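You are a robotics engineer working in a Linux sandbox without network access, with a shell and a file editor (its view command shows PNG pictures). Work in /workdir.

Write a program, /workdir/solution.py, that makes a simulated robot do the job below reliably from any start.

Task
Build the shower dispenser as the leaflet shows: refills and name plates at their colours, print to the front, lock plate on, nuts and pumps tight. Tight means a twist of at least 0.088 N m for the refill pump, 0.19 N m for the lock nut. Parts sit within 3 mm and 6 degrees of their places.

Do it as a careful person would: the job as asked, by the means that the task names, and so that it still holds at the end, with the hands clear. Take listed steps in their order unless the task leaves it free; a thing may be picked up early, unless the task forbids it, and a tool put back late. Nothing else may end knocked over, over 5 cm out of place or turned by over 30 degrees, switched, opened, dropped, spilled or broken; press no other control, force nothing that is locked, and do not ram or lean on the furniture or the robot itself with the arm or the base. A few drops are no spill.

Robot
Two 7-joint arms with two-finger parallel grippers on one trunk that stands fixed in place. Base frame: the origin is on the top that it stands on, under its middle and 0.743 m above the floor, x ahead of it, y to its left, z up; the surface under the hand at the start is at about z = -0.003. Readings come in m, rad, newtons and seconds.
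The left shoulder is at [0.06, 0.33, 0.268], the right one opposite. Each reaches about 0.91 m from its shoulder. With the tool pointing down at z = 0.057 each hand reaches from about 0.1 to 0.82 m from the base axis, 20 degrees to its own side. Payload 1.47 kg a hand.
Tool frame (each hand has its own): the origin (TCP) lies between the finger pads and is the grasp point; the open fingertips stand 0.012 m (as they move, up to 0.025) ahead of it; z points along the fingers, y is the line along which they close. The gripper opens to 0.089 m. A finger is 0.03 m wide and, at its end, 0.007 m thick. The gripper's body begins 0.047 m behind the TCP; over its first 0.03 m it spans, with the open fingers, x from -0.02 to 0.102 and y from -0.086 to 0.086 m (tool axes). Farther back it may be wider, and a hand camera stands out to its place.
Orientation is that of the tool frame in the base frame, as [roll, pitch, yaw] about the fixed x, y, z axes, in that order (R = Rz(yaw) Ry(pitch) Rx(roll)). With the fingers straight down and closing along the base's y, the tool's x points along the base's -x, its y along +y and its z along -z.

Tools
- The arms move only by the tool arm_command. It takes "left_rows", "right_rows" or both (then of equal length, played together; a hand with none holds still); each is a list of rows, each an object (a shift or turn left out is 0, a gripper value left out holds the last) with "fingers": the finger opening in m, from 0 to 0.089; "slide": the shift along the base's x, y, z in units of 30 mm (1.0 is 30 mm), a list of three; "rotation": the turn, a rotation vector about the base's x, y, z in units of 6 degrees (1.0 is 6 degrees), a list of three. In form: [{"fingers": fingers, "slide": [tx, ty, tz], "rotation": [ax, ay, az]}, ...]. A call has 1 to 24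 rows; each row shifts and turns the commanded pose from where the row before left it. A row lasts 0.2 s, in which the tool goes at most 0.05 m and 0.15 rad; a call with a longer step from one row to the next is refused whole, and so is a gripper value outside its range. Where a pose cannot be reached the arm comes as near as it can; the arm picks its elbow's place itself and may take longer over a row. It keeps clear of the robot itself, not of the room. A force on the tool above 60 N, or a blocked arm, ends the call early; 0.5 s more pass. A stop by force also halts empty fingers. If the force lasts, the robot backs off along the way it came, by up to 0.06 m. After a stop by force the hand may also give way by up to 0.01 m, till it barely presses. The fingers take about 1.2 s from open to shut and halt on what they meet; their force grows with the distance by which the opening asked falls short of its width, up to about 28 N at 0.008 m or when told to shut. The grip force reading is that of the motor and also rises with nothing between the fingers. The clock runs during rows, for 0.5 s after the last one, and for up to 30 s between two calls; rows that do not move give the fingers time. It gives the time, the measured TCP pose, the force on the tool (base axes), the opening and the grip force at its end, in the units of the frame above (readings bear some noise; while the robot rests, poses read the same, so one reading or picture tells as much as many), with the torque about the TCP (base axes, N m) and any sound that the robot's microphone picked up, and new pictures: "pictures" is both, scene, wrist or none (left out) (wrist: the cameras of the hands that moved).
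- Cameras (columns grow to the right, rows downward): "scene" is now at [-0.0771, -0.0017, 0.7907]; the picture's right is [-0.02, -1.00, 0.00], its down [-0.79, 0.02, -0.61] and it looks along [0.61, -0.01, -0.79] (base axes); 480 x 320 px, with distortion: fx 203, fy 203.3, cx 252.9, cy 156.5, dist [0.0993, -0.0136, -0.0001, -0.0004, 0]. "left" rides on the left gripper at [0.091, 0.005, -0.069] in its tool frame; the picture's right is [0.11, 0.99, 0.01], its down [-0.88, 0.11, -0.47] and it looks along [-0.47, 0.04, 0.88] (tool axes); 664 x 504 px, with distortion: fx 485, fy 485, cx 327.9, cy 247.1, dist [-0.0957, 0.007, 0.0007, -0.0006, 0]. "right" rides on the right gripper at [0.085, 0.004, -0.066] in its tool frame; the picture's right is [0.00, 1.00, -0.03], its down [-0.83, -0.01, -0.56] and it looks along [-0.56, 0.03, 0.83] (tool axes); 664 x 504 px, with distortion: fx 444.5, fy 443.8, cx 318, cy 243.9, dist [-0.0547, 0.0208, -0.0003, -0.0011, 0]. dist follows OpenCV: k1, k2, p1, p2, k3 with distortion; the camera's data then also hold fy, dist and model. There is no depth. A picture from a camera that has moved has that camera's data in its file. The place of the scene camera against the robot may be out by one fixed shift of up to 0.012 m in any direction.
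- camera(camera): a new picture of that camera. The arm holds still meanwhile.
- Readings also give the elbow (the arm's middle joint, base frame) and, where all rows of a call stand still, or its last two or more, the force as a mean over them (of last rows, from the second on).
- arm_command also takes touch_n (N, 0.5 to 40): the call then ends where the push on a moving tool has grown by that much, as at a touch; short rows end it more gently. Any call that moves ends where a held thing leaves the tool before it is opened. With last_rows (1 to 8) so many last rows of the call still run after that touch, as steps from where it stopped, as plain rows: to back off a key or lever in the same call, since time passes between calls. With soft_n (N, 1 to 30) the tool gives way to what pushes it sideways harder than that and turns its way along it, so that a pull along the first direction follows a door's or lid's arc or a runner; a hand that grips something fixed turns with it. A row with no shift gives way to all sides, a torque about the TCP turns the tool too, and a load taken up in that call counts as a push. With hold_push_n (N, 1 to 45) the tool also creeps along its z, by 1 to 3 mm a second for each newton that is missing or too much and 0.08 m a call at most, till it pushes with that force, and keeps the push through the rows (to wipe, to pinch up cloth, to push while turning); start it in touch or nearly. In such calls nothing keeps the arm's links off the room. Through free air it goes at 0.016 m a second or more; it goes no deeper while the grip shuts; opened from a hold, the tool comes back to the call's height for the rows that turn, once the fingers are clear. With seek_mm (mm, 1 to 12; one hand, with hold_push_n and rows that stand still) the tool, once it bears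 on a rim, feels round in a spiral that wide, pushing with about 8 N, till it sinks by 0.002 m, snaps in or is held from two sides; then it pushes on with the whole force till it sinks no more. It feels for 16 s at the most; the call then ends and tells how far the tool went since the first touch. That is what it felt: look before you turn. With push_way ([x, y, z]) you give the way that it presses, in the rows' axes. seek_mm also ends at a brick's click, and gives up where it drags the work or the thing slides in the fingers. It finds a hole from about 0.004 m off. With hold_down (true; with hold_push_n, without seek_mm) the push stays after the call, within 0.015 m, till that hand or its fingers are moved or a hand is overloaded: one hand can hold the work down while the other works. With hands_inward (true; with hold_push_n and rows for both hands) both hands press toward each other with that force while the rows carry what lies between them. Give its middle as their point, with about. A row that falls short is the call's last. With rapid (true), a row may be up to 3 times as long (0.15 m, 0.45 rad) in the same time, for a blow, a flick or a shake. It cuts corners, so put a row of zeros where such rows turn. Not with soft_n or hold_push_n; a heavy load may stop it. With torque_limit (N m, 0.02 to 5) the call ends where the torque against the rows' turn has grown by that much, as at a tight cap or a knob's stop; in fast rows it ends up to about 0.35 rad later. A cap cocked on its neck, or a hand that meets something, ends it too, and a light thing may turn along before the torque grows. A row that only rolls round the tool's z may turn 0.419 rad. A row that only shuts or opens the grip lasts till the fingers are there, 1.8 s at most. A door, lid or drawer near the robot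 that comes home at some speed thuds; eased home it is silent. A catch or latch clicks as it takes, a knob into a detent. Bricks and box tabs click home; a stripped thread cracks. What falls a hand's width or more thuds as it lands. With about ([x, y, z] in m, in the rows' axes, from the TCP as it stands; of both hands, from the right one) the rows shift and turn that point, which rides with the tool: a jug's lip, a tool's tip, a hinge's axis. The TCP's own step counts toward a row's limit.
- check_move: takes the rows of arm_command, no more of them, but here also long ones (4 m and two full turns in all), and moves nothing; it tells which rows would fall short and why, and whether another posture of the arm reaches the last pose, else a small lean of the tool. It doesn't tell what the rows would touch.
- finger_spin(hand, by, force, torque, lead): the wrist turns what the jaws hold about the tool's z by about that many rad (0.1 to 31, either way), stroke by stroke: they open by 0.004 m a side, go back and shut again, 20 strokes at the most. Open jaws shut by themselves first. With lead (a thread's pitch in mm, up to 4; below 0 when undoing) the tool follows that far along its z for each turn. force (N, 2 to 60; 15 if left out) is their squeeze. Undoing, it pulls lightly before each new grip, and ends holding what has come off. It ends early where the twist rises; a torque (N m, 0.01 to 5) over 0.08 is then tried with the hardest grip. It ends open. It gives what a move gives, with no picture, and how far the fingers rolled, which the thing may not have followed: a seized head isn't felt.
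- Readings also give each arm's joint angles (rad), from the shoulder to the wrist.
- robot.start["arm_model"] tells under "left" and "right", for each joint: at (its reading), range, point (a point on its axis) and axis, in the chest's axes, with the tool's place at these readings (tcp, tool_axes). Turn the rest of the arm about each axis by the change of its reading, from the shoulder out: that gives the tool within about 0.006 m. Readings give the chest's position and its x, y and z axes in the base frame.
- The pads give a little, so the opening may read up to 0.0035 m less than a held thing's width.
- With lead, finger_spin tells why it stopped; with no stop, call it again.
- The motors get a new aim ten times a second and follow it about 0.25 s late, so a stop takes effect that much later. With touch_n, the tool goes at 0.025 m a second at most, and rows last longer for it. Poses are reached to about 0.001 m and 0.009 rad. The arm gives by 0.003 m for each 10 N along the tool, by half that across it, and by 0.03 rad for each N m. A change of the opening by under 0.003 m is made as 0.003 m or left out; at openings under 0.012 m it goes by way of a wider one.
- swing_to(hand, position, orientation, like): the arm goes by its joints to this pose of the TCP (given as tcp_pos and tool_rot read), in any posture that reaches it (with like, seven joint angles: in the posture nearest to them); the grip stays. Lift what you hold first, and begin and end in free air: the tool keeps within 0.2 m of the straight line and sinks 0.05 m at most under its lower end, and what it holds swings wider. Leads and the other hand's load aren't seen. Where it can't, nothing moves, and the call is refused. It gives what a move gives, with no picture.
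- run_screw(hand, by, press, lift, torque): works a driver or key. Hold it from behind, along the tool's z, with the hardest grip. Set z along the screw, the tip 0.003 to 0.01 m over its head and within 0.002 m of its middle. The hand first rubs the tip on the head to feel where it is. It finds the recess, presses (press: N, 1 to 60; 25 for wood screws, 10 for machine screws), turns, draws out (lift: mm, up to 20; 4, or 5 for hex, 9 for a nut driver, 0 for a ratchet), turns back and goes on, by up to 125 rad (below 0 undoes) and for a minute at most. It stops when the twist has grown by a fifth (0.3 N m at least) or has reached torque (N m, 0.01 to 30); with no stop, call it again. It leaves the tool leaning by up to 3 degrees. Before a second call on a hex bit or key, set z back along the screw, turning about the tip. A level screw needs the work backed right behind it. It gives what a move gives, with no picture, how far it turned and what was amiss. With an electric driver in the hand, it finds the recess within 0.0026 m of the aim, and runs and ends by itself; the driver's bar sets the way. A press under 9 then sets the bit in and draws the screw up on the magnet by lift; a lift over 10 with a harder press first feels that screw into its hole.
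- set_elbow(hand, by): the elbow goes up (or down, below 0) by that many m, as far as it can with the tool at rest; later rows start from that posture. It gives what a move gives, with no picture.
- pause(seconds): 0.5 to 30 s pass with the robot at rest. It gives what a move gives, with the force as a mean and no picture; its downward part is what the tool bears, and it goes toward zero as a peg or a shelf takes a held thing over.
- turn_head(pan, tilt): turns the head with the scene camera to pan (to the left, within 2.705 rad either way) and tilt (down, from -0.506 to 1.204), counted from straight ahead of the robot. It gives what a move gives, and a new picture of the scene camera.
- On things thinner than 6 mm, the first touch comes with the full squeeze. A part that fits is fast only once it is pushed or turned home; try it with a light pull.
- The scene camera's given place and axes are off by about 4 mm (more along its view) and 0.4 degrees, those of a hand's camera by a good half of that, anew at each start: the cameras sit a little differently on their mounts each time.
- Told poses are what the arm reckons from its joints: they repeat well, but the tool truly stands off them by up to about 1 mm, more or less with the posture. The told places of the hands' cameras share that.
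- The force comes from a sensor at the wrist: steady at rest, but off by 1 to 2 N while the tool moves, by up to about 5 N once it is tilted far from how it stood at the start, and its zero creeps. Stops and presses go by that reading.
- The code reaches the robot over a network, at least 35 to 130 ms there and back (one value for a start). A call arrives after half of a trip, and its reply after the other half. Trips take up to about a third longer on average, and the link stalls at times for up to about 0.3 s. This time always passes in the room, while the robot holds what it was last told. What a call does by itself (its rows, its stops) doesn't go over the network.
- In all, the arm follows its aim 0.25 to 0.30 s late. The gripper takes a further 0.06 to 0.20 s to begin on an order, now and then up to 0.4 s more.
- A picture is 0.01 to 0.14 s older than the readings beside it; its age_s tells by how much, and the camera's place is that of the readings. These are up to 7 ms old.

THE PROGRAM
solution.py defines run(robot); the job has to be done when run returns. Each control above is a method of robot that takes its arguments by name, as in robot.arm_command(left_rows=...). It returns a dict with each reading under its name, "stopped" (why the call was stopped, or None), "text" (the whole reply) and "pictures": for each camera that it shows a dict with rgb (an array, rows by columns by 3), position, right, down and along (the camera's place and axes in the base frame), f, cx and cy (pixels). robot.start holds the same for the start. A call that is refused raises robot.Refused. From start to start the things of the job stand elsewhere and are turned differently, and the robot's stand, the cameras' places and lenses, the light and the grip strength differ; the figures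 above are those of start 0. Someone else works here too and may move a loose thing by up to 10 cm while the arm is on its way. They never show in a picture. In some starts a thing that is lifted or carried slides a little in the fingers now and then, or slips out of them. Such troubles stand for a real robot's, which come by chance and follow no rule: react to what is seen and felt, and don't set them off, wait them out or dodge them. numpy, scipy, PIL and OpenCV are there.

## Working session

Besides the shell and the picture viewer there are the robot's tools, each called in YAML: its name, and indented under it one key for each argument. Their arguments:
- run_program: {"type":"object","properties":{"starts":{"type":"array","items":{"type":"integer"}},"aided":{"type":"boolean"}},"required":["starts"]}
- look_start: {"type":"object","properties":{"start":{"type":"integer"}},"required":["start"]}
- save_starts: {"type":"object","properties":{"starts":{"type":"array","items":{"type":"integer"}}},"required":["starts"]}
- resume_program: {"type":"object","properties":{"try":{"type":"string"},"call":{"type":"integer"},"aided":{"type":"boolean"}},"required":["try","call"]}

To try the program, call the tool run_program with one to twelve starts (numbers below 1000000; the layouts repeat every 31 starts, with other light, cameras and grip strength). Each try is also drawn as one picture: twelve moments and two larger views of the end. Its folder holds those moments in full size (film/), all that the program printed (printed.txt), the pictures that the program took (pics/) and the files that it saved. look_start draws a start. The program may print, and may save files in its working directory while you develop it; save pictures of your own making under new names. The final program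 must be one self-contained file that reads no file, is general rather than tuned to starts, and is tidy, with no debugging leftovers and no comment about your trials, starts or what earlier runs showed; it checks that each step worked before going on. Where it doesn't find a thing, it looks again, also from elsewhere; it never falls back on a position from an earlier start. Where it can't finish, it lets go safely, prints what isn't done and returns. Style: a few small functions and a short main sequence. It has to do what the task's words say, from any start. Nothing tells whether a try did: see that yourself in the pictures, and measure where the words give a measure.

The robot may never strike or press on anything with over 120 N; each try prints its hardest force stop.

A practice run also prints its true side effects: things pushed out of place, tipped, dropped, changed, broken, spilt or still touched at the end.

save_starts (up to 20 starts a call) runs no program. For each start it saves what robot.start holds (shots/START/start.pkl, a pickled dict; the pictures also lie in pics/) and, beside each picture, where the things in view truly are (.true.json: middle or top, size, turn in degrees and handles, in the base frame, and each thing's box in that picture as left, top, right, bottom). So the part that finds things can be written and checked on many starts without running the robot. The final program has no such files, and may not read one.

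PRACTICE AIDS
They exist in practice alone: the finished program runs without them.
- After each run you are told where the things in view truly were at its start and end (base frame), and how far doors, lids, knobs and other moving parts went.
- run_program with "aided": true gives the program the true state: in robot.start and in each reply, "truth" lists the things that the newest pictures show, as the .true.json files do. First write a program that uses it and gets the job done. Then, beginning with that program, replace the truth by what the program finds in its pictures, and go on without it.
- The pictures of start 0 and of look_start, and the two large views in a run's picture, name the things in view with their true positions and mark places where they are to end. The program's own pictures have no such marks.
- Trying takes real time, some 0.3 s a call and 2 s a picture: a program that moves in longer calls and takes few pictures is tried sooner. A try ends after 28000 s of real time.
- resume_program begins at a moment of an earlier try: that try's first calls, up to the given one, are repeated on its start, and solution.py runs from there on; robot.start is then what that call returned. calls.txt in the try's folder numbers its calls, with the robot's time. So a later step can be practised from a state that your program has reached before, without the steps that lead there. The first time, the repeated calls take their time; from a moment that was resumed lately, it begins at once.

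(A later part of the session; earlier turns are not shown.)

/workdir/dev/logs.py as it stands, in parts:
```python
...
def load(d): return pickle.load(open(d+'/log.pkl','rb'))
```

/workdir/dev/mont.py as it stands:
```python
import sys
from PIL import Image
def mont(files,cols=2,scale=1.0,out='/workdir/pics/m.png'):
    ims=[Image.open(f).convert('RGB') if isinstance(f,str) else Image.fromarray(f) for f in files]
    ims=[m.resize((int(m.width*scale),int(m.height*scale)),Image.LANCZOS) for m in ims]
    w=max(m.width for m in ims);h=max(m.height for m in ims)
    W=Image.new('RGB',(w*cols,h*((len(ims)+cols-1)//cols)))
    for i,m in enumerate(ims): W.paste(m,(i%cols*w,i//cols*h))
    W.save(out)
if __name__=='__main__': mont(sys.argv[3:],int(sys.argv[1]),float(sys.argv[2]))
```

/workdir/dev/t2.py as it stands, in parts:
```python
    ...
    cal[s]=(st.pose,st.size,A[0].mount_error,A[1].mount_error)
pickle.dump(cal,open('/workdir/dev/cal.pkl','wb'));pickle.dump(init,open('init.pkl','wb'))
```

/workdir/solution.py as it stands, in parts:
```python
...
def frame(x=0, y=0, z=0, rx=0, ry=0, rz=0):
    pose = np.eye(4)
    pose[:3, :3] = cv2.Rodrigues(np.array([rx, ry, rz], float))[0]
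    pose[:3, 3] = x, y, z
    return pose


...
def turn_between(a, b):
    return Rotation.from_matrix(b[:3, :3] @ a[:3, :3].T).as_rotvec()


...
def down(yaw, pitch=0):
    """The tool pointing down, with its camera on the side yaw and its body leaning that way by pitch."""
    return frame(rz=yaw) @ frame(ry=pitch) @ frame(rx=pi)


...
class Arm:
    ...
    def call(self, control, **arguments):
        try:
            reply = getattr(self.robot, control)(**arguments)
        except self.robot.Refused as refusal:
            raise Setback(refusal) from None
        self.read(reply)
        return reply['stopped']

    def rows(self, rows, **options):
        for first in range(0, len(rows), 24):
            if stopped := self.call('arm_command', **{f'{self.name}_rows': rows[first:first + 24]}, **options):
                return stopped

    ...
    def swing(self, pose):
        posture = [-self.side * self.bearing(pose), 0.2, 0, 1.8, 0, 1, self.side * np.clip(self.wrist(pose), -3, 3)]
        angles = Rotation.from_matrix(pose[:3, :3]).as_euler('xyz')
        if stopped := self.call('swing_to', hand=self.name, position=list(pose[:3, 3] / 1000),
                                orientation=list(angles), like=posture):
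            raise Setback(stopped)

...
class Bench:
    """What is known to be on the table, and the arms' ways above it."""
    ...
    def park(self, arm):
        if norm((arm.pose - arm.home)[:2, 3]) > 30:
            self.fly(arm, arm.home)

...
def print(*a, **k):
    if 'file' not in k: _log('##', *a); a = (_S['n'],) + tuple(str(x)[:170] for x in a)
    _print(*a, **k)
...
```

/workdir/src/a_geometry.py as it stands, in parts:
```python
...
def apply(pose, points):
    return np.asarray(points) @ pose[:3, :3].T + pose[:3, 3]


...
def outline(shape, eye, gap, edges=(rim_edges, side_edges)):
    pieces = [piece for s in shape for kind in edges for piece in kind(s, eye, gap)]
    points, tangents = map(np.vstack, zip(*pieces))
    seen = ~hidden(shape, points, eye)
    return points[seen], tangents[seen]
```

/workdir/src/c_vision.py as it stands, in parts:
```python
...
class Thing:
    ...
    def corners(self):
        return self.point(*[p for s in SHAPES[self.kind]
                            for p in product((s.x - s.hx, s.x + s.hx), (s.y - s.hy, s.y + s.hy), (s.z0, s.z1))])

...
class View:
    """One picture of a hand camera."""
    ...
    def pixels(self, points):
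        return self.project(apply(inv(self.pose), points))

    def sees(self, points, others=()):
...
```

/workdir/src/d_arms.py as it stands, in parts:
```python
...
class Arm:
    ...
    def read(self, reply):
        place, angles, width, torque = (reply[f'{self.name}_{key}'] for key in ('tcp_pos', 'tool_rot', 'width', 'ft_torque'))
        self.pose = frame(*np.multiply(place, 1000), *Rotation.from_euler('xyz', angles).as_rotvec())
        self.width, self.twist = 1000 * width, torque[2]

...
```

```bash
cd /workdir; grep -h -E 'CAL|SURVEY' runs/020_*/log.txt | cut -c1-200; awk '$1>=210 && $1<=278' runs/020_start32/log.txt | cut -c1-210
```

```text
47 61 CALFIT 0.88
47 61 CALFIT 0.88
47 61 CALFIT 0.88
47 61 CAL left [529.7  -1.   -4.5] [-88.6   0. ] 1.0282 [-0.  -0.4 -2.6] [0.  0.2 0. ] dt4
85 120 CALFIT 0.83
85 120 CALFIT 0.83
85 120 CALFIT 0.83
85 120 CAL right [529.9  -0.7  -4.7] [-88.6   0. ] 1.0268 [-0.9 -0.2 -1. ] [ 0.   0.2 -0. ] dt4
111 155 SURVEY ['orange refill', 'purple refill', 'teal refill', 'lock plate', 'pump', 'pump', 'pump', 'orange name plate', 'purple name plate', 'teal name plate', 'brass nut', 'brass nut'] dt22
46 60 CALFIT 0.86
46 60 CALFIT 0.86
46 60 CALFIT 0.86
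46 60 CAL left [500.5 -66.5  -5.6] [-110.2    0. ] 0.9637 [-0.9  1.3  0.2] [-0.  -0.2 -0.1] dt5
85 121 CALFIT 0.89
85 121 CALFIT 0.89
85 121 CALFIT 0.89
85 121 CAL right [500.5 -66.5  -5.6] [-110.4    0. ] 0.9657 [-2.6  2.8  0.3] [-0.3 -0.1  0. ] dt4
111 155 SURVEY ['orange refill', 'purple refill', 'teal refill', 'lock plate', 'pump', 'pump', 'pump', 'orange name plate', 'purple name plate', 'teal name plate', 'brass nut', 'brass nut'] dt21
45 64 CALFIT 0.91
45 64 CALFIT 0.91
45 64 CALFIT 0.91
45 64 CAL left [537.3  73.8   0.9] [3.4 0. ] 1.0473 [-2.1 -1.3 -2. ] [-0.1 -0.   0.1] dt4
82 114 CALFIT 0.91
82 114 CALFIT 0.91
82 114 CALFIT 0.91
82 114 CAL right [537.2  73.6   0.3] [3.4 0. ] 1.0452 [2.7 1.8 0.2] [0.  0.2 0. ] dt4
107 149 SURVEY ['orange refill', 'purple refill', 'teal refill', 'lock plate', 'pump', 'pump', 'pump', 'orange name plate', 'purple name plate', 'teal name plate', 'brass nut', 'brass nut'] dt21
211 352 FIT inspect<install<build purple name plate 0.88 [ 472.7 -225.8   -0.8] [98.9  0. ] d [-0.2 -0.1  0.2] [ 0.  0. -1.]
211 352 PLAN ('left', 'purple name plate', array([-90.,   4.]), [(array([12. , 67.9]), '-2.0'), (array([ 9.5, 67.9]), '-2.4')]) dt0.2
212 355   swing<fly<park r [ 329.3 -500.2  340. ] y0.3 F [-0.3, -0.1, -0.6] T 0.0 w88.9 [-0.5 -0.5 -0.   2.2 -0.   1.5 -0.6] 
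213 356   move<fly<park r [ 330.6 -500.1  339.9] y-0.2 F [-0.2, 0.1, -0.6] T 0.01 w88.9  
214 359   swing<fly<travel l [ 471.9 -225.   219.8] y-171.2 F [0.1, -0.3, -0.2] T 0.0 w88.9 [ 1.   0.9 -0.1  0.8 -0.   1.5 -2. ] 
215 361   move<fly<travel l [ 471.8 -226.9  220.9] y-171.2 F [-0.2, -0.2, -0.4] T 0.0 w88.9  
216 362   grip<pick<install l [ 471.7 -227.1  219.9] y-170.7 F [-0.3, -0.1, -0.3] T 0.0 w68.0  
217 369   move<descend<pick l [ 471.8 -225.9   66.4] y-171.2 F [0.1, -0.1, -0.3] T 0.0 w68.0  
219 370 FIT pick<install<build purple name plate 0.69 [ 472.3 -225.5   -0.6] [-80.9   0. ] d [-0.4  0.3  0.2] [0.  0.  0.1]
220 372   move<pick<install l [ 470.4 -225.6   42.6] y-171.2 F [0.0, -0.1, -0.2] T 0.0 w68.0  
221 374   grip<pick<install l [ 470.5 -225.6   42.7] y-171.2 F [-0.2, -0.1, -0.1] T 0.0 w44.3  
222 377   move<fly<travel l [ 468.4 -223.7  238.1] y-171.2 F [0.0, 0.0, 0.2] T -0.01 w44.3  
223 379   swing<fly<travel l [473.8  -2.4 238.7] y-178.5 F [0.0, 0.0, -0.5] T 0.0 w44.3 [ 0.7  0.2 -0.   1.8 -0.1  1.1 -2.4] 
224 380   move<fly<travel l [473.6  -2.2 237.2] y-178.9 F [-0.1, -0.1, -0.5] T 0.0 w44.3  
226 381 FIT sight<put<install purple name plate 0.67 [475.2  -2.2 194.5] [-88.9   0.3] d [-0.3 -0.1  0.4] [-0.1  0.3  0.1]
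226 381 FIT sight<put<install stand 0.79 [530.   -0.9  -4.6] [-88.6   0. ] d [0.2 0.3 0. ] [0.  0.  0.1]
227 389   move<descend<put l [473.4  -2.8  71.6] y-178.7 F [-0.2, -0.3, -0.1] T 0.01 w44.3  
229 390 FIT sight<put<install purple name plate 0.63 [474.   -2.6  29.3] [-88.6   0.1] d [-1.1  0.3  0.4] [-0.  -0.2  0. ]
229 390 FIT sight<put<install stand 0.77 [529.6  -0.8  -4.6] [-88.6   0. ] d [-0.4  0.1  0. ] [ 0.  0. -0.]
230 391   move<put<install l [474.8  -2.   66.1] y-178.7 F [0.0, -0.1, -0.1] T 0.0 w44.3  
231 392   put<install<build l [474.1  -2.3  65. ] y-178.7 F [0.0, -0.5, 0.2] T 0.01 w44.3  stopped in row 2 (left hand): the force on the tool changed by as much as was asked; the commanded pose now lies on the
232 397   put<install<build l [474.1  -1.4  52.8] y-178.8 F [-0.3, -0.1, 0.4] T 0.0 w44.3  stopped in row 2 (left hand): it sank and bears again, or is held from two sides; the commanded pose is now the measure
232 397    TEXT ['the left tool went since the first touch: [-0.0007, 0.0012, -0.0121]']
233 398   grip<put<install l [474.1  -1.4  52.7] y-178.8 F [-0.2, -0.2, -0.2] T 0.0 w67.7  
235 399 FIT check_seat<install<build purple name plate 0.58 [473.9  -1.4  11.2] [-88.5   0. ] d [-1.1  0.7  2.5] [0.  0.  0.2]
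235 399 DONE purple name plate
236 401   move<fly<park l [473.9  -1.5 219.8] y-178.9 F [-0.3, -0.3, -0.4] T 0.0 w67.3  
237 404   swing<fly<park l [329.3 499.9 339.9] y0.2 F [0.1, -0.2, -0.3] T 0.0 w67.7 [-0.5 -0.5 -0.   2.2 -0.   1.5 -0.6] 
238 405   move<fly<park l [330.8 499.8 339.9] y0.0 F [-0.2, 0.0, -0.3] T 0.0 w67.7  
239 408   swing<fly<travel r [ 253.1 -173.2  284.4] y165.3 F [-0.4, -0.1, -1.1] T 0.0 w88.9 [ 0.7 -0.8  0.   2.5 -0.   1.4 -2.2] 
240 408   move<fly<travel r [ 253.5 -173.3  285.5] y165.1 F [-0.1, 0.0, -1.1] T 0.0 w88.9  
243 414   swing<fly<travel r [ 505.  -240.4  284.9] y-15.0 F [-0.4, 0.1, -1.1] T -0.01 w88.9 [ 0.2 -0.1  0.   2.   0.   1.3  0.5] 
244 415   move<fly<travel r [ 504.2 -239.3  220.2] y-14.7 F [-0.2, 0.2, -1.0] T -0.01 w88.9  
246 416 FIT inspect<install<build orange name plate 0.91 [ 379.1 -206.3   -0.4] [75.1  0. ] d [-0.   0.4  0.5] [ 0.   0.  -0.1]
246 416 PLAN ('right', 'orange name plate', array([-90.,   0.]), [(array([12. , 67.9]), '2.5'), (array([ 2.2, 48.3]), '2.4')]) dt0.3
247 421   swing<fly<travel r [ 379.  -206.4  220.2] y165.3 F [0.0, 0.1, -1.4] T -0.01 w88.9 [ 0.7 -0.5 -0.3  2.5 -0.2  1.1 -2.4] 
248 422   move<fly<travel r [ 379.  -206.4  220.1] y164.7 F [0.0, 0.1, -1.2] T -0.01 w88.9  
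249 423   grip<pick<install r [ 379.1 -206.4  220.1] y164.7 F [-0.3, 0.1, -1.3] T -0.01 w68.0  
250 430   move<descend<pick r [ 379.  -205.9   65.7] y165.2 F [-0.1, 0.2, -1.0] T 0.0 w68.0  
252 431 FIT pick<install<build orange name plate 0.78 [ 378.8 -205.9   -0.5] [-104.9    0. ] d [-0.3  0.4 -0.1] [0.  0.  0.1]
253 433   move<pick<install r [ 378.9 -205.8   42.4] y165.3 F [-0.4, 0.2, -0.9] T -0.01 w68.0  
254 435   grip<pick<install r [ 378.9 -205.8   42.6] y165.2 F [-0.4, 0.4, -0.5] T -0.01 w44.3  
255 437   move<fly<travel r [ 378.7 -206.3  238.1] y165.3 F [-0.1, 0.4, -1.3] T -0.01 w44.3  
256 439   swing<fly<travel r [473.6  56.2 237.4] y-178.6 F [-0.3, 0.2, -1.1] T -0.01 w44.3 [ 0.6  0.3  0.1  1.6 -0.   1.2 -2.4] 
257 440   move<fly<travel r [473.8  54.6 238.6] y-178.6 F [-0.2, 0.1, -1.4] T 0.0 w44.3  
259 441 FIT sight<put<install orange name plate 0.69 [473.3  54.7 195.1] [-88.7   0.2] d [-0.5  0.1 -0.5] [ 0.1 -0.1 -0.1]
259 441 FIT sight<put<install stand 0.71 [529.8  -0.6  -4.6] [-88.6   0. ] d [0.2 0.2 0. ] [0. 0. 0.]
260 449   move<descend<put r [474.6  55.4  71.8] y-178.6 F [-0.3, 0.0, -1.5] T -0.01 w44.3  
262 450 FIT sight<put<install orange name plate 0.69 [472.7  55.7  29. ] [-88.6   3.1] d [-1.2  0.   0.5] [-0.1  2.8  0. ]
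262 450 FIT sight<put<install stand 0.66 [529.9  -0.3  -4.6] [-88.6   0. ] d [0.1 0.3 0. ] [0.  0.  0.1]
263 451   move<put<install r [473.8  55.6  67.4] y-178.7 F [0.1, 0.2, -1.2] T -0.01 w44.3  
264 452   put<install<build r [473.5  55.7  64.9] y-178.5 F [0.3, 0.1, -1.0] T 0.0 w44.3  stopped in row 2 (right hand): the force on the tool changed by as much as was asked; the commanded pose now lies on the
265 459   put<install<build r [471.   57.6  56.2] y-178.4 F [1.3, 0.2, -1.4] T -0.02 w44.3  stopped in row 2 (right hand): it sank and bears again, or is held from two sides; the commanded pose is now the measu
265 459    TEXT ['the right tool went since the first touch: [-0.0029, 0.0011, -0.0087]']
265 459 ## Once more: the orange name plate does not go into its seat
266 461   move<fly<travel r [470.6  57.6 239.4] y-178.3 F [0.2, 0.1, -1.3] T 0.0 w44.3  
267 462   swing<fly<travel r [473.2  56.2 238.6] y-178.5 F [0.1, 0.1, -1.2] T 0.0 w44.3 [ 0.7  0.3  0.   1.7 -0.   1.2 -2.4] 
268 463   move<fly<travel r [474.2  55.3 238.7] y-178.5 F [0.2, 0.1, -1.3] T 0.0 w44.3  
270 464 FIT sight<put<install orange name plate 0.66 [476.3  55.4 195.1] [-88.6   2.8] d [ 1.8 -0.1 -0.4] [ 0.1 -2.5 -0. ]
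270 464 FIT sight<put<install stand 0.70 [529.9  -0.3  -4.6] [-88.6   0. ] d [-0.  0.  0.] [ 0.  0. -0.]
271 472   move<descend<put r [473.8  56.2  71.3] y-178.4 F [0.1, 0.2, -1.0] T 0.0 w44.3  
273 473 FIT sight<put<install orange name plate 0.70 [472.8  56.   28.5] [-88.5   0.9] d [-0.8  0.1  0.6] [-0.   0.6 -0. ]
273 473 FIT sight<put<install stand 0.62 [529.9  -0.3  -4.6] [-88.5   0. ] d [ 0. -0.  0.] [0.  0.  0.1]
274 474   move<put<install r [474.1  54.6  66.3] y-178.5 F [0.3, 0.1, -1.3] T -0.01 w44.3  
275 475   put<install<build r [474.6  57.3  64.9] y-178.4 F [0.2, 0.3, -0.9] T 0.0 w44.3  stopped in row 2 (right hand): the force on the tool changed by as much as was asked; the commanded pose now lies on the
276 481   put<install<build r [471.9  56.1  56.7] y-178.4 F [0.2, 0.2, -0.4] T -0.01 w44.3  stopped in row 2 (right hand): it sank and bears again, or is held from two sides; the commanded pose is now the measu
276 481    TEXT ['the right tool went since the first touch: [-0.0027, -0.0009, -0.0081]']
276 481 ## Once more: the orange name plate does not go into its seat
277 483   move<fly<travel r [472.2  56.4 237.7] y-178.4 F [0.5, 0.2, -1.2] T 0.0 w44.3  
278 484   swing<fly<travel r [474.   55.7 238.3] y-178.3 F [0.2, 0.1, -1.4] T -0.01 w44.3 [ 0.7  0.3  0.1  1.6 -0.   1.2 -2.4] 
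```

View /workdir/runs/020_start32/film.png

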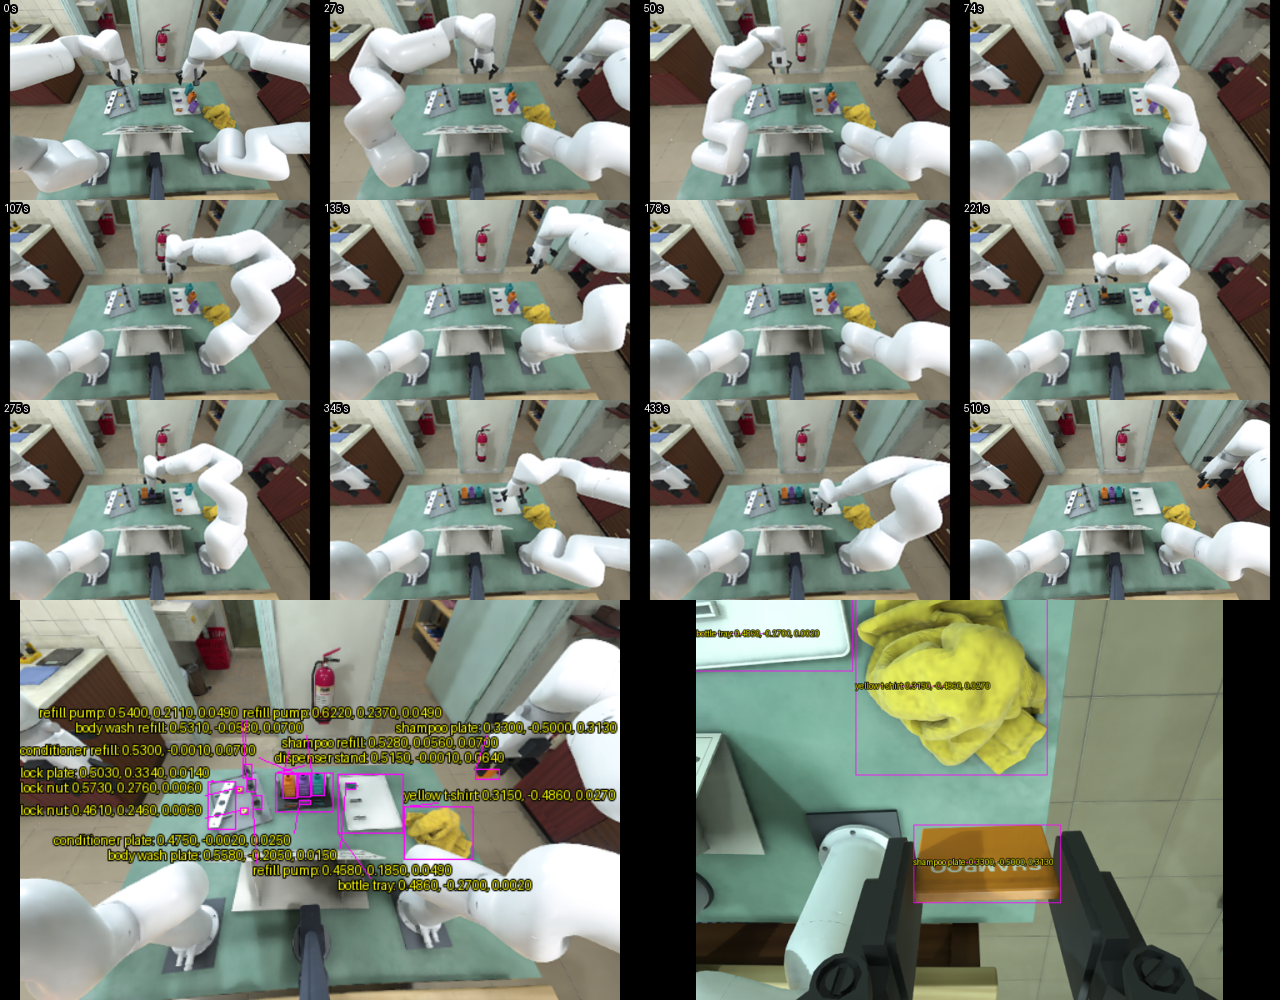

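```bash
cd /workdir; cat > dev/rv.py <<'E'
import sys,pickle,glob,time; sys.path.insert(0,'/workdir/dev')
from mont import mont
from types import SimpleNamespace as NS
for f in sorted(glob.glob('/workdir/src/*.py')): exec(open(f).read())
np.set_printoptions(precision=2,suppress=True,linewidth=200)
def stream(p):
    f=open(p,'rb')
    while True:
        try: yield pickle.load(f)
        except Exception: return
class Run:
    def __init__(s,name):
        s.d=glob.glob('/workdir/runs/'+name.replace('_','_start') if 'start' not in name else name)[0]
        s.V={v[0]:v for v in stream(s.d+'/views.pkl')};s.F=list(stream(s.d+'/fits.pkl'));s.c={}
        s.cal={}
        for f in s.F:
            for n,m,g in f[3]: s.cal[s.V[n][3]]=(m,g)
    def view(s,n,m=None,g=None):
        _,pic,png,name,pose,w,tr=s.V[n]
        if m is None: m,g=s.cal[name]
        v=View(dict(pic,rgb=cv2.imdecode(png,1)),NS(pose=pose,width=w,mount_error=m,grey=g,name=name));v.n=n;v.truth=tr
        return v
    def fit(s,f):
        n,who,t,vs,oth,k,res,sh=f
        return NS(n=n,who=who,thing=Thing(*t),views=[s.view(*v) for v in vs],others=[Thing(*o) for o in oth],k=k,res=Thing(*res),share=sh)
    def at(s,n): return [s.fit(f) for f in s.F if f[0]==n]
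def overlay(v,things,others=(),size=500,pad=15,focus=None):
    UV=[]
    for t in things:
        P,_=outline(t.shape,apply(inv(t.pose),v.pose[:3,3]),2);P=apply(t.pose,P);UV.append(v.pixels(P[v.sees(P,[o for o in others if norm(o.place-t.place)>6])]))
    uv=np.vstack(UV);fo=uv if focus is None else v.pixels(things[focus].corners())
    if len(fo)<3: return np.zeros((10,10,3),np.uint8)
    lo=np.clip(fo.min(0)-pad,0,[600,440]).astype(int);hi=np.maximum(fo.max(0)+pad,lo+20).astype(int)
    im=v.lens['rgb'][lo[1]:hi[1],lo[0]:hi[0]];z=size/max(im.shape)
    im=cv2.resize((255*(im/255)**0.75).astype(np.uint8),None,fx=z,fy=z,interpolation=cv2.INTER_CUBIC)
    for u,c in zip(UV,[(255,0,0),(0,255,0),(255,255,0)]*9):
        for p in (u-lo+.5)*z-.5: cv2.circle(im,tuple(np.round(p*16).astype(int)),14,c,-1,cv2.LINE_AA,4)
    return im
if __name__=='__main__':
    ims=[]
    for a in sys.argv[1:]:
        if '_' in a: R=Run(a);continue
        if a[0]=='v': ims.append(cv2.resize(R.view(int(a[1:])).lens['rgb'],(500,380),interpolation=cv2.INTER_AREA));continue
        F=R.at(int(a))
        for v in F[0].views[-3:]: ims.append(overlay(v,[f.res for f in F],F[-1].others,focus=0,pad=30))
    mont(ims,3)
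E
python3 dev/rv.py 020_32 226 229 235 259 262 273; awk '$1>=196' runs/020_start38/log.txt | grep -E 'put<|seat|PLAN|##' | grep -v 'descend' | cut -c1-190 | head -42
```

```text
196 318   move<put<install r [594.2  77.2 135.6] y3.5 F [0.2, -0.4, -1.6] T -0.01 w47.1  
197 320   put<install<build r [594.1  77.4 111.4] y3.0 F [0.0, -0.7, -1.6] T 0.0 w47.1  stopped in row 2 (right hand): the force on the tool changed by as much as was asked; the commanded po
198 321   grip<put<install r [594.2  77.4 111.4] y3.0 F [0.1, -0.7, 0.1] T -0.01 w71.1  
200 322 FIT check_seat<install<build teal refill 0.90 [595.6  77.   14.4] [2.9 0. ] d [0.1 0.1 0.2] [ 0.   0.  -0.3]
210 338 PLAN ('right', 'purple name plate', array([-90.,   4.]), [(array([12. , 68.7]), '-0.2'), (array([ 7.7, 68.7]), '-2.1')]) dt0.2
223 363 FIT sight<put<install purple name plate 0.70 [539.5  17.8 194.2] [3.3 0.4] d [-0.3 -0.   0.2] [0.2 0.  0.1]
223 363 FIT sight<put<install stand 0.85 [536.7  73.5   0.6] [3.4 0. ] d [-0.4 -0.1  0. ] [0.  0.  0.1]
226 372 FIT sight<put<install purple name plate 0.67 [540.3  17.8  35.1] [3.3 0.4] d [ 0.2 -0.7  0.7] [-0.5 -0.1  0. ]
226 372 FIT sight<put<install stand 0.76 [536.4  73.8   0.6] [3.4 0. ] d [-0.3  0.3  0. ] [0.  0.  0.1]
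227 373   move<put<install r [539.7  17.5  72.6] y-86.3 F [0.1, -0.6, -0.1] T -0.01 w45.2  
228 375   put<install<build r [540.4  17.3  70.9] y-86.7 F [-0.1, -0.4, 0.9] T 0.0 w45.2  stopped in row 2 (right hand): the force on the tool changed by as much as was asked; the commanded 
229 379   put<install<build r [539.8  17.3  58.7] y-86.9 F [-0.2, -1.3, 0.9] T -0.01 w45.2  stopped in row 2 (right hand): it sank and bears again, or is held from two sides; the commanded p
230 380   grip<put<install r [539.9  17.2  58.7] y-86.9 F [0.1, -0.5, 0.2] T -0.01 w68.0  
232 382 FIT check_seat<install<build purple name plate 0.66 [539.5  17.6  15.8] [3.4 0. ] d [-0.3 -0.7  1.6] [ 0.  0. -0.]
242 400 PLAN ('right', 'orange name plate', array([-90.,   0.]), [(array([12. , 68.7]), '-0.4'), (array([ 2.2, 49.1]), '-2.2')]) dt0.2
256 424 FIT sight<put<install orange name plate 0.70 [481.   14.7 194.4] [3.7 0.5] d [-0.4 -0.1  0.1] [-0.4 -0.   0.1]
256 424 FIT sight<put<install stand 0.83 [536.8  73.5   0.6] [3.4 0. ] d [ 0.3 -0.3  0. ] [ 0.  0. -0.]
259 432 FIT sight<put<install orange name plate 0.71 [482.4  13.7  34.5] [3.2 0.2] d [ 0.2 -0.8  0.7] [-0.1 -0.1  0.1]
259 432 FIT sight<put<install stand 0.77 [536.7  73.5   0.6] [3.3 0. ] d [-0.1  0.   0. ] [ 0.   0.  -0.1]
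260 434   move<put<install r [481.2  14.4  71.8] y-86.9 F [-0.1, -0.5, 0.2] T 0.0 w45.2  
261 435   put<install<build r [482.7  14.8  70.6] y-86.9 F [0.0, -0.4, 0.6] T 0.02 w45.2  stopped in row 2 (right hand): the force on the tool changed by as much as was asked; the commanded 
262 440   put<install<build r [481.4  14.7  58.2] y-87.0 F [-0.2, -0.7, 0.8] T 0.0 w45.2  stopped in row 2 (right hand): it sank and bears again, or is held from two sides; the commanded pos
263 441   grip<put<install r [480.2  15.1  58.3] y-86.9 F [-2.6, -0.8, 1.4] T 0.01 w54.0  
265 442 FIT check_seat<install<build orange name plate 0.66 [480.7  14.5  15.6] [3.5 0. ] d [-0.8 -0.1  1.4] [0.  0.  0.2]
275 460 PLAN ('left', 'teal name plate', array([-90.,   0.]), [(array([12. , 68.7]), '-2.1'), (array([ 2.2, 49.1]), '-1.0')]) dt0.3
290 490 FIT sight<put<install teal name plate 0.58 [598.2  20.  195.1] [3.6 0.5] d [-0.  -1.5  0.7] [ 0. -0.  0.]
290 490 FIT sight<put<install stand 0.84 [537.1  73.7   0.6] [3.5 0. ] d [0.4 0.2 0. ] [0.  0.  0.2]
293 499 FIT sight<put<install teal name plate 0.63 [598.6  20.7  34.3] [3.7 0.4] d [ 0.4 -1.1  0.6] [-0.2 -0.1  0. ]
293 499 FIT sight<put<install stand 0.76 [536.9  73.8   0.6] [3.4 0. ] d [-0.2  0.1  0. ] [ 0.   0.  -0.1]
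294 500   move<put<install l [598.6  24.   72.1] y-86.9 F [-0.2, -0.1, -0.9] T 0.01 w45.2  
295 501   put<install<build l [599.2  23.3  70.5] y-86.9 F [0.1, 0.1, -0.1] T 0.0 w45.2  stopped in row 2 (left hand): the force on the tool changed by as much as was asked; the commanded po
296 511   put<install<build l [594.9  29.9  70.5] y-86.0 F [-1.1, -0.8, 5.4] T 0.01 w45.2  
296 511 ## Once more: the teal name plate does not go into its seat
301 516 FIT sight<put<install teal name plate 0.59 [598.9  22.3 195.2] [3.3 0.2] d [-0.1  0.6  0. ] [0.5 0.  0. ]
301 516 FIT sight<put<install stand 0.85 [537.3  73.9   0.6] [3.5 0. ] d [0.4 0.1 0. ] [0.  0.  0.1]
304 525 FIT sight<put<install teal name plate 0.55 [598.7  21.4  33.7] [3.3 0.7] d [ 0.  -0.7  0.3] [-0.8 -0.  -0. ]
304 525 FIT sight<put<install stand 0.74 [536.9  73.9   0.6] [3.4 0. ] d [-0.5 -0.   0. ] [ 0.   0.  -0.1]
305 526   move<put<install l [598.9  23.9  71. ] y-86.3 F [-0.1, 0.0, -0.5] T 0.02 w45.2  
306 527   put<install<build l [598.1  23.8  70.6] y-86.8 F [-0.2, 0.0, -0.5] T 0.01 w45.2  stopped in row 2 (left hand): the force on the tool changed by as much as was asked; the commanded 
307 542   put<install<build l [597.5  21.4  63.3] y-89.6 F [0.8, 0.7, 0.4] T 0.03 w45.2  stopped in row 2 (left hand): it sank and bears again, or is held from two sides; the commanded pose 
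307 542 ## Once more: the teal name plate does not go into its seat
312 547 FIT sight<put<install teal name plate 0.69 [598.4  22.2 195. ] [3.4 0.8] d [-0.1  0.3  0.1] [1.1 0.1 0. ]
```

View /workdir/pics/m.png

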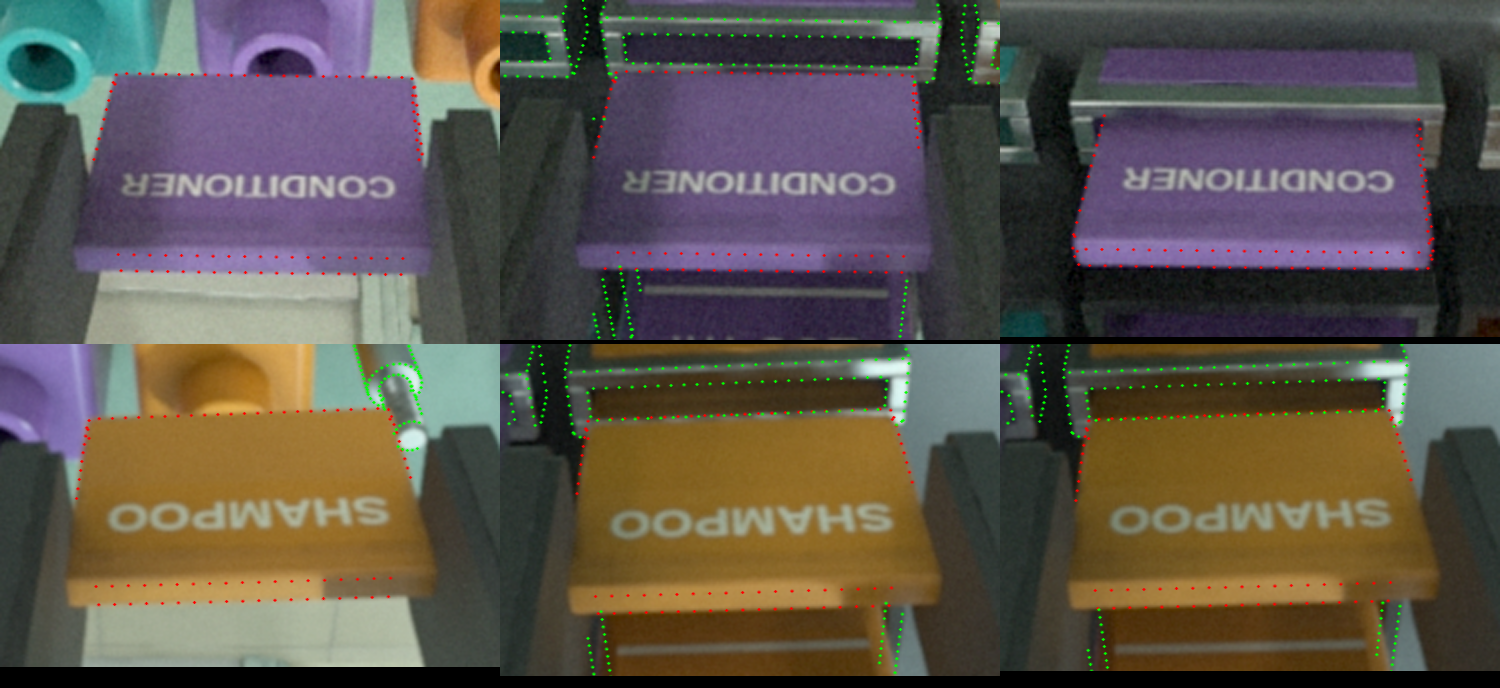

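```bash
cd /workdir; cat src/*.py > solution.py; cat >> solution.py <<'E'
def run(robot):
    np.set_printoptions(precision=1, suppress=True, linewidth=250)
    b=Bench(robot);a=b.right;rng=np.random.default_rng(1)
    b.left.home=frame(290,370,380)@down(0.8);b.park(b.left)
    out=open('log.txt','w')
    for P in (frame(480,-140,215)@down(2.5),frame(660,-80,215)@down(-1)):
      for name,kw,n,dz in (('touch1',dict(touch_n=4),1,2),('touch4',dict(touch_n=4),4,2),('plain1',{},1,2),('touch8',dict(touch_n=4),8,4),('still',dict(touch_n=4),-4,2)):
        a.swing(P);cmd=P.copy();print(name,'swing',(a.pose-cmd)[:3,3],file=out)
        a.call('pause',seconds=.5);print(name,'pause',(a.pose-cmd)[:3,3],file=out)
        for rep in range(3):
            line=[]
            for k in range(5):
                d=np.array([*rng.normal(0,1.5,2),-4]) if k==0 else np.array([0,0,-dz])
                cmd[:3,3]+=d
                a.rows([{'slide':list(d/30/n)}]*n if n>0 else [{'slide':list(d/30)}]+[{}]*-n,**kw)
                line.append((a.pose-cmd)[:3,3])
                if k==0: line.insert(0,d)
            print('  ',*line,np.degrees(turn_between(cmd,a.pose)),file=out)
    out.close()
E
```

```text
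(no output)
```

run_program:
  starts: [32]
  aided: true

```text
start 32: the program ran to its end; ended at 246 s after 172 calls; force stops 0; side effects: none; picture: runs/021_start32/film.png
truly, at the start (base frame, m): dispenser stand middle [0.515, -0.001, 0.064], turned -89.0 degrees; shampoo refill middle [0.466, -0.318, 0.06], turned 17.0 degrees; shampoo plate middle [0.379, -0.206, 0.015], turned -105.0 degrees; conditioner refill middle [0.38, -0.311, 0.06], turned -144.0 degrees; conditioner plate middle [0.472, -0.225, 0.015], turned -81.0 degrees; body wash refill middle [0.552, -0.317, 0.06], turned 103.0 degrees; body wash plate middle [0.558, -0.205, 0.015], turned -104.0 degrees; lock plate middle [0.503, 0.334, 0.014], turned -7.0 degrees; lock nut middle [0.573, 0.276, 0.006], turned -1.0 degrees; lock nut middle [0.461, 0.246, 0.006], turned 134.0 degrees; refill pump middle [0.622, 0.237, 0.049], turned 107.0 degrees; refill pump middle [0.54, 0.211, 0.049], turned 76.0 degrees; refill pump middle [0.458, 0.185, 0.049], turned 107.0 degrees; bottle tray middle [0.486, -0.27, 0.002], turned 91.0 degrees; pump tray middle [0.518, 0.268, 0.03], turned 107.0 degrees; shower dispenser leaflet middle [0.179, 0.022, 0.127], turned 87.0 degrees
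truly, at the end (base frame, m): dispenser stand middle [0.515, -0.001, 0.064], turned -89.0 degrees; shampoo refill middle [0.466, -0.318, 0.06], turned 17.0 degrees; shampoo plate middle [0.379, -0.206, 0.015], turned -105.0 degrees; conditioner refill middle [0.38, -0.311, 0.06], turned -144.0 degrees; conditioner plate middle [0.472, -0.225, 0.015], turned -81.0 degrees; body wash refill middle [0.552, -0.317, 0.06], turned 103.0 degrees; body wash plate middle [0.558, -0.205, 0.015], turned -104.0 degrees; lock plate middle [0.503, 0.334, 0.014], turned -7.0 degrees; lock nut middle [0.573, 0.276, 0.006], turned -1.0 degrees; lock nut middle [0.461, 0.246, 0.006], turned 134.0 degrees; refill pump middle [0.622, 0.237, 0.049], turned 107.0 degrees; refill pump middle [0.54, 0.211, 0.049], turned 76.0 degrees; refill pump middle [0.458, 0.185, 0.049], turned 107.0 degrees; bottle tray middle [0.486, -0.27, 0.002], turned 91.0 degrees; pump tray middle [0.518, 0.268, 0.03], turned 107.0 degrees
```

```bash
cd /workdir; cat runs/021*/log.txt
```

```text
touch1 swing [ 0.3 -0.3 -0.3]
touch1 pause [ 0.2 -0.2  0.1]
   [ 0.5  1.2 -4. ] [-0.3 -0.1 -0.6] [-0.2 -0.   0.3] [ 0.4 -0.   0. ] [ 0.2 -0.2  0. ] [ 0.1 -0.2 -0.1] [-0.1  0.2  0.2]
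   [ 0.5 -2.  -4. ] [-0.5 -0.7 -0.4] [-0.3 -0.3 -0.2] [-0.1  0.  -0.1] [-0.   0.  -0.5] [-0.   0.  -0.2] [-0.1  0.1  0.2]
   [ 1.4  0.7 -4. ] [ 0.1 -0.1 -0.1] [ 0.1 -0.1 -0.4] [ 0.5  0.1 -0.3] [ 0.3  0.1 -0.3] [ 0.2 -0.1  0.2] [-0.   0.1  0.2]
touch4 swing [-0.2  0.   0.4]
touch4 pause [-0.1  0.2  0.1]
   [-0.8  0.9 -4. ] [-0.3  0.3 -0.2] [-0.2  0.1 -0.4] [ 0.   0.1 -0.2] [-0.1  0.  -0.5] [0.  0.2 0.4] [-0.   0.   0.2]
   [ 0.5  0.4 -4. ] [-0.7 -0.4 -0.4] [-0.  -0.2 -0.3] [-0.1 -0.6  0.6] [-0.2 -0.4  0.4] [-0.1 -0.5  0.2] [-0.1  0.1  0.2]
   [ 0.   0.8 -4. ] [ 0.  -0.  -0.4] [ 0.1 -0.2 -0.5] [ 0.2 -0.  -0.3] [ 0.  -0.1  0.2] [-0.1 -0.2 -0.1] [-0.   0.1  0.2]
plain1 swing [ 0.  -0.5  0.6]
plain1 pause [-0.3  0.2  0. ]
   [-1.1 -0.2 -4. ] [-0.1  0.5  0. ] [-0.1  0.3 -0.2] [ 0.   0.4 -0.4] [-0.1  0.5 -0.4] [-0.1  0.5  0.3] [-0.   0.1  0.2]
   [-0.7  0.9 -4. ] [-0.1 -0.2  0.2] [-0.2 -0.2  0. ] [ 0.  -0.1  0. ] [-0.2 -0.1 -0.1] [-0.1 -0.4 -0.1] [-0.   0.1  0.2]
   [ 0.1 -0.4 -4. ] [-0.1  0.2 -0.4] [ 0.1  0.4 -0.6] [0.3 0.2 0.5] [0.1 0.3 0.1] [-0.2  0.1 -0.1] [-0.   0.1  0.2]
touch8 swing [0.6 0.2 0.2]
touch8 pause [ 0.2  0.  -0.3]
   [-1.2 -0.4 -4. ] [ 0.2  0.6 -0.3] [0.4 0.5 0.3] [0.3 0.4 0.5] [ 0.2  0.2 -0.3] [ 0.5  0.5 -0.6] [-0.   0.   0.2]
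   [ 0.  -0.4 -4. ] [ 0.4 -0.2  0.4] [-0.  -0.2 -0.4] [ 0.3 -0.2  0.4] [-0.  -0.4 -0.3] [ 0.2 -0.1  0.4] [-0.   0.   0.2]
   [ 1.9  1.5 -4. ] [-0.2  0.1 -0.2] [-0.3  0.1 -0.7] [-0.2 -0.2 -0.1] [-0.2 -0.  -0.4] [-0.3 -0.1  0.6] [-0.1  0.1  0.2]
still swing [-0.3 -0.4  0.5]
still pause [-0.1 -0.5 -0.2]
   [-4.1 -2.8 -4. ] [0.2 0.  0.1] [ 0.2  0.3 -0.2] [ 0.2  0.1 -0.2] [ 0.1  0.1 -0.1] [ 0.1 -0.1  0.1] [ 0.  -0.   0.2]
   [-0.3 -0.6 -4. ] [-0.4  0.1 -0.2] [-0.4  0.2 -0.1] [-0.5  0.1 -0.1] [-0.5  0.1  0. ] [-0.4 -0.  -0.2] [ 0.  -0.   0.2]
   [ 0.3  0.3 -4. ] [-0.6 -0.4 -0.3] [-0.5 -0.3 -0.3] [-0.2 -0.1 -0.4] [ 0.  -0.1 -0.3] [-0.1 -0.1  0. ] [ 0.  -0.   0.2]
touch1 swing [-0.3  0.2 -0.2]
touch1 pause [-0.4  0.1 -0.3]
   [ 3.2 -1.7 -4. ] [-0.2 -0.3  0. ] [0.  0.1 0.4] [ 0.1 -0.  -0.2] [ 0.   0.4 -0.3] [-0.1 -0.  -0.1] [0.  0.1 0. ]
   [-0.6  3.1 -4. ] [-0.2  0.5  0.2] [-0.1  0.2  0. ] [-0.   0.5  0.1] [-0.   0.6 -0.3] [-0.3  0.4 -0.5] [0.  0.1 0. ]
   [ 1.  1. -4.] [-0.4 -0.2 -0.1] [-0.3 -0.5 -0.3] [-0.2 -0.5 -0.4] [-0.2 -0.2  0.3] [ 0.1 -0.2  0.1] [0.  0.1 0. ]
touch4 swing [ 0.  -0.4 -0.9]
touch4 pause [ 0.2 -0.1  0.1]
   [-0.8 -2.5 -4. ] [-0.2  0.1  0.2] [-0.   0.4  0.2] [-0.1  0.5  0.1] [-0.2  0.3  0. ] [-0.2  0.2 -0.1] [0.  0.1 0. ]
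   [ 0.3  0.2 -4. ] [-0.2  0.2  0.1] [-0.4  0.4  0.1] [-0.3  0.4 -0.1] [-0.3  0.4  0.1] [-0.4  0.4  0.3] [0.  0.1 0. ]
   [-1.8 -1.  -4. ] [0.2 0.2 0.7] [-0.1 -0.6 -0.2] [-0.  -0.7 -0.3] [-0.4 -0.6 -0.6] [-0.2 -0.5 -0.7] [0.  0.1 0. ]
plain1 swing [ 0.1 -0.5 -0.3]
plain1 pause [ 0.1 -0.7 -0.3]
   [-0.1 -1.4 -4. ] [-0.1 -0.2  0.4] [ 0.1 -0.1 -0.5] [ 0.2 -0.1  0.4] [ 0.3 -0.1  0.1] [ 0.1 -0.1 -0.2] [0.  0.1 0. ]
   [-0.1  0.1 -4. ] [ 0.3 -0.1  0.1] [ 0.3 -0.2 -0.2] [ 0.5 -0.1 -0.3] [ 0.3 -0.1 -0.2] [ 0.2 -0.2  0.3] [ 0.1  0.  -0. ]
   [ 0.1 -0.8 -4. ] [ 0.  -0.6 -0.2] [ 0.2 -0.3  0. ] [ 0.3 -0.4  0. ] [ 0.2 -0.4 -0.1] [-0.1 -0.3 -0.3] [0.  0.1 0.1]
touch8 swing [-0.1 -0.1 -0.5]
touch8 pause [-0.3  0.2  0. ]
   [ 0.9  1.3 -4. ] [-0.2  0.1 -0.5] [-0.1 -0.   0.7] [0.1 0.1 0. ] [-0.4  0.3 -0.1] [-0.2 -0.2 -0.5] [0.  0.1 0. ]
   [ 0.5 -1.2 -4. ] [0.  0.4 0. ] [-0.2  0.4 -0.3] [ 0.1  0.3 -0.5] [0.  0.4 0.1] [-0.1  0.2  0. ] [0.  0.1 0. ]
   [ 1.1 -0.8 -4. ] [-0.1 -0.7  0.5] [-0.2 -0.5  0.5] [-0.4 -0.7 -0.3] [-0.5 -0.5 -0.1] [ 0.  -0.3  0.4] [0.  0.1 0. ]
still swing [0.  0.4 0.8]
still pause [ 0.1  0.3 -0.2]
   [ 1.3 -1.6 -4. ] [-0.1  0.2  0.2] [-0.   0.1  0.4] [-0.   0.1  0.3] [-0.1  0.3  0.1] [0.3 0.3 0.2] [0.  0.1 0. ]
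   [ 1.4 -0.  -4. ] [-0.2  0.5  0.2] [-0.2  0.3  0. ] [-0.3  0.1  0.1] [-0.2  0.1  0. ] [-0.3  0.3  0.1] [0.  0.1 0. ]
   [-1.9 -0.5 -4. ] [-0.3 -0.2  0. ] [-0.2 -0.3  0. ] [-0.1  0.  -0.2] [-0.  0.  0.] [-0.1  0.1 -0.1] [0.  0.1 0. ]
```

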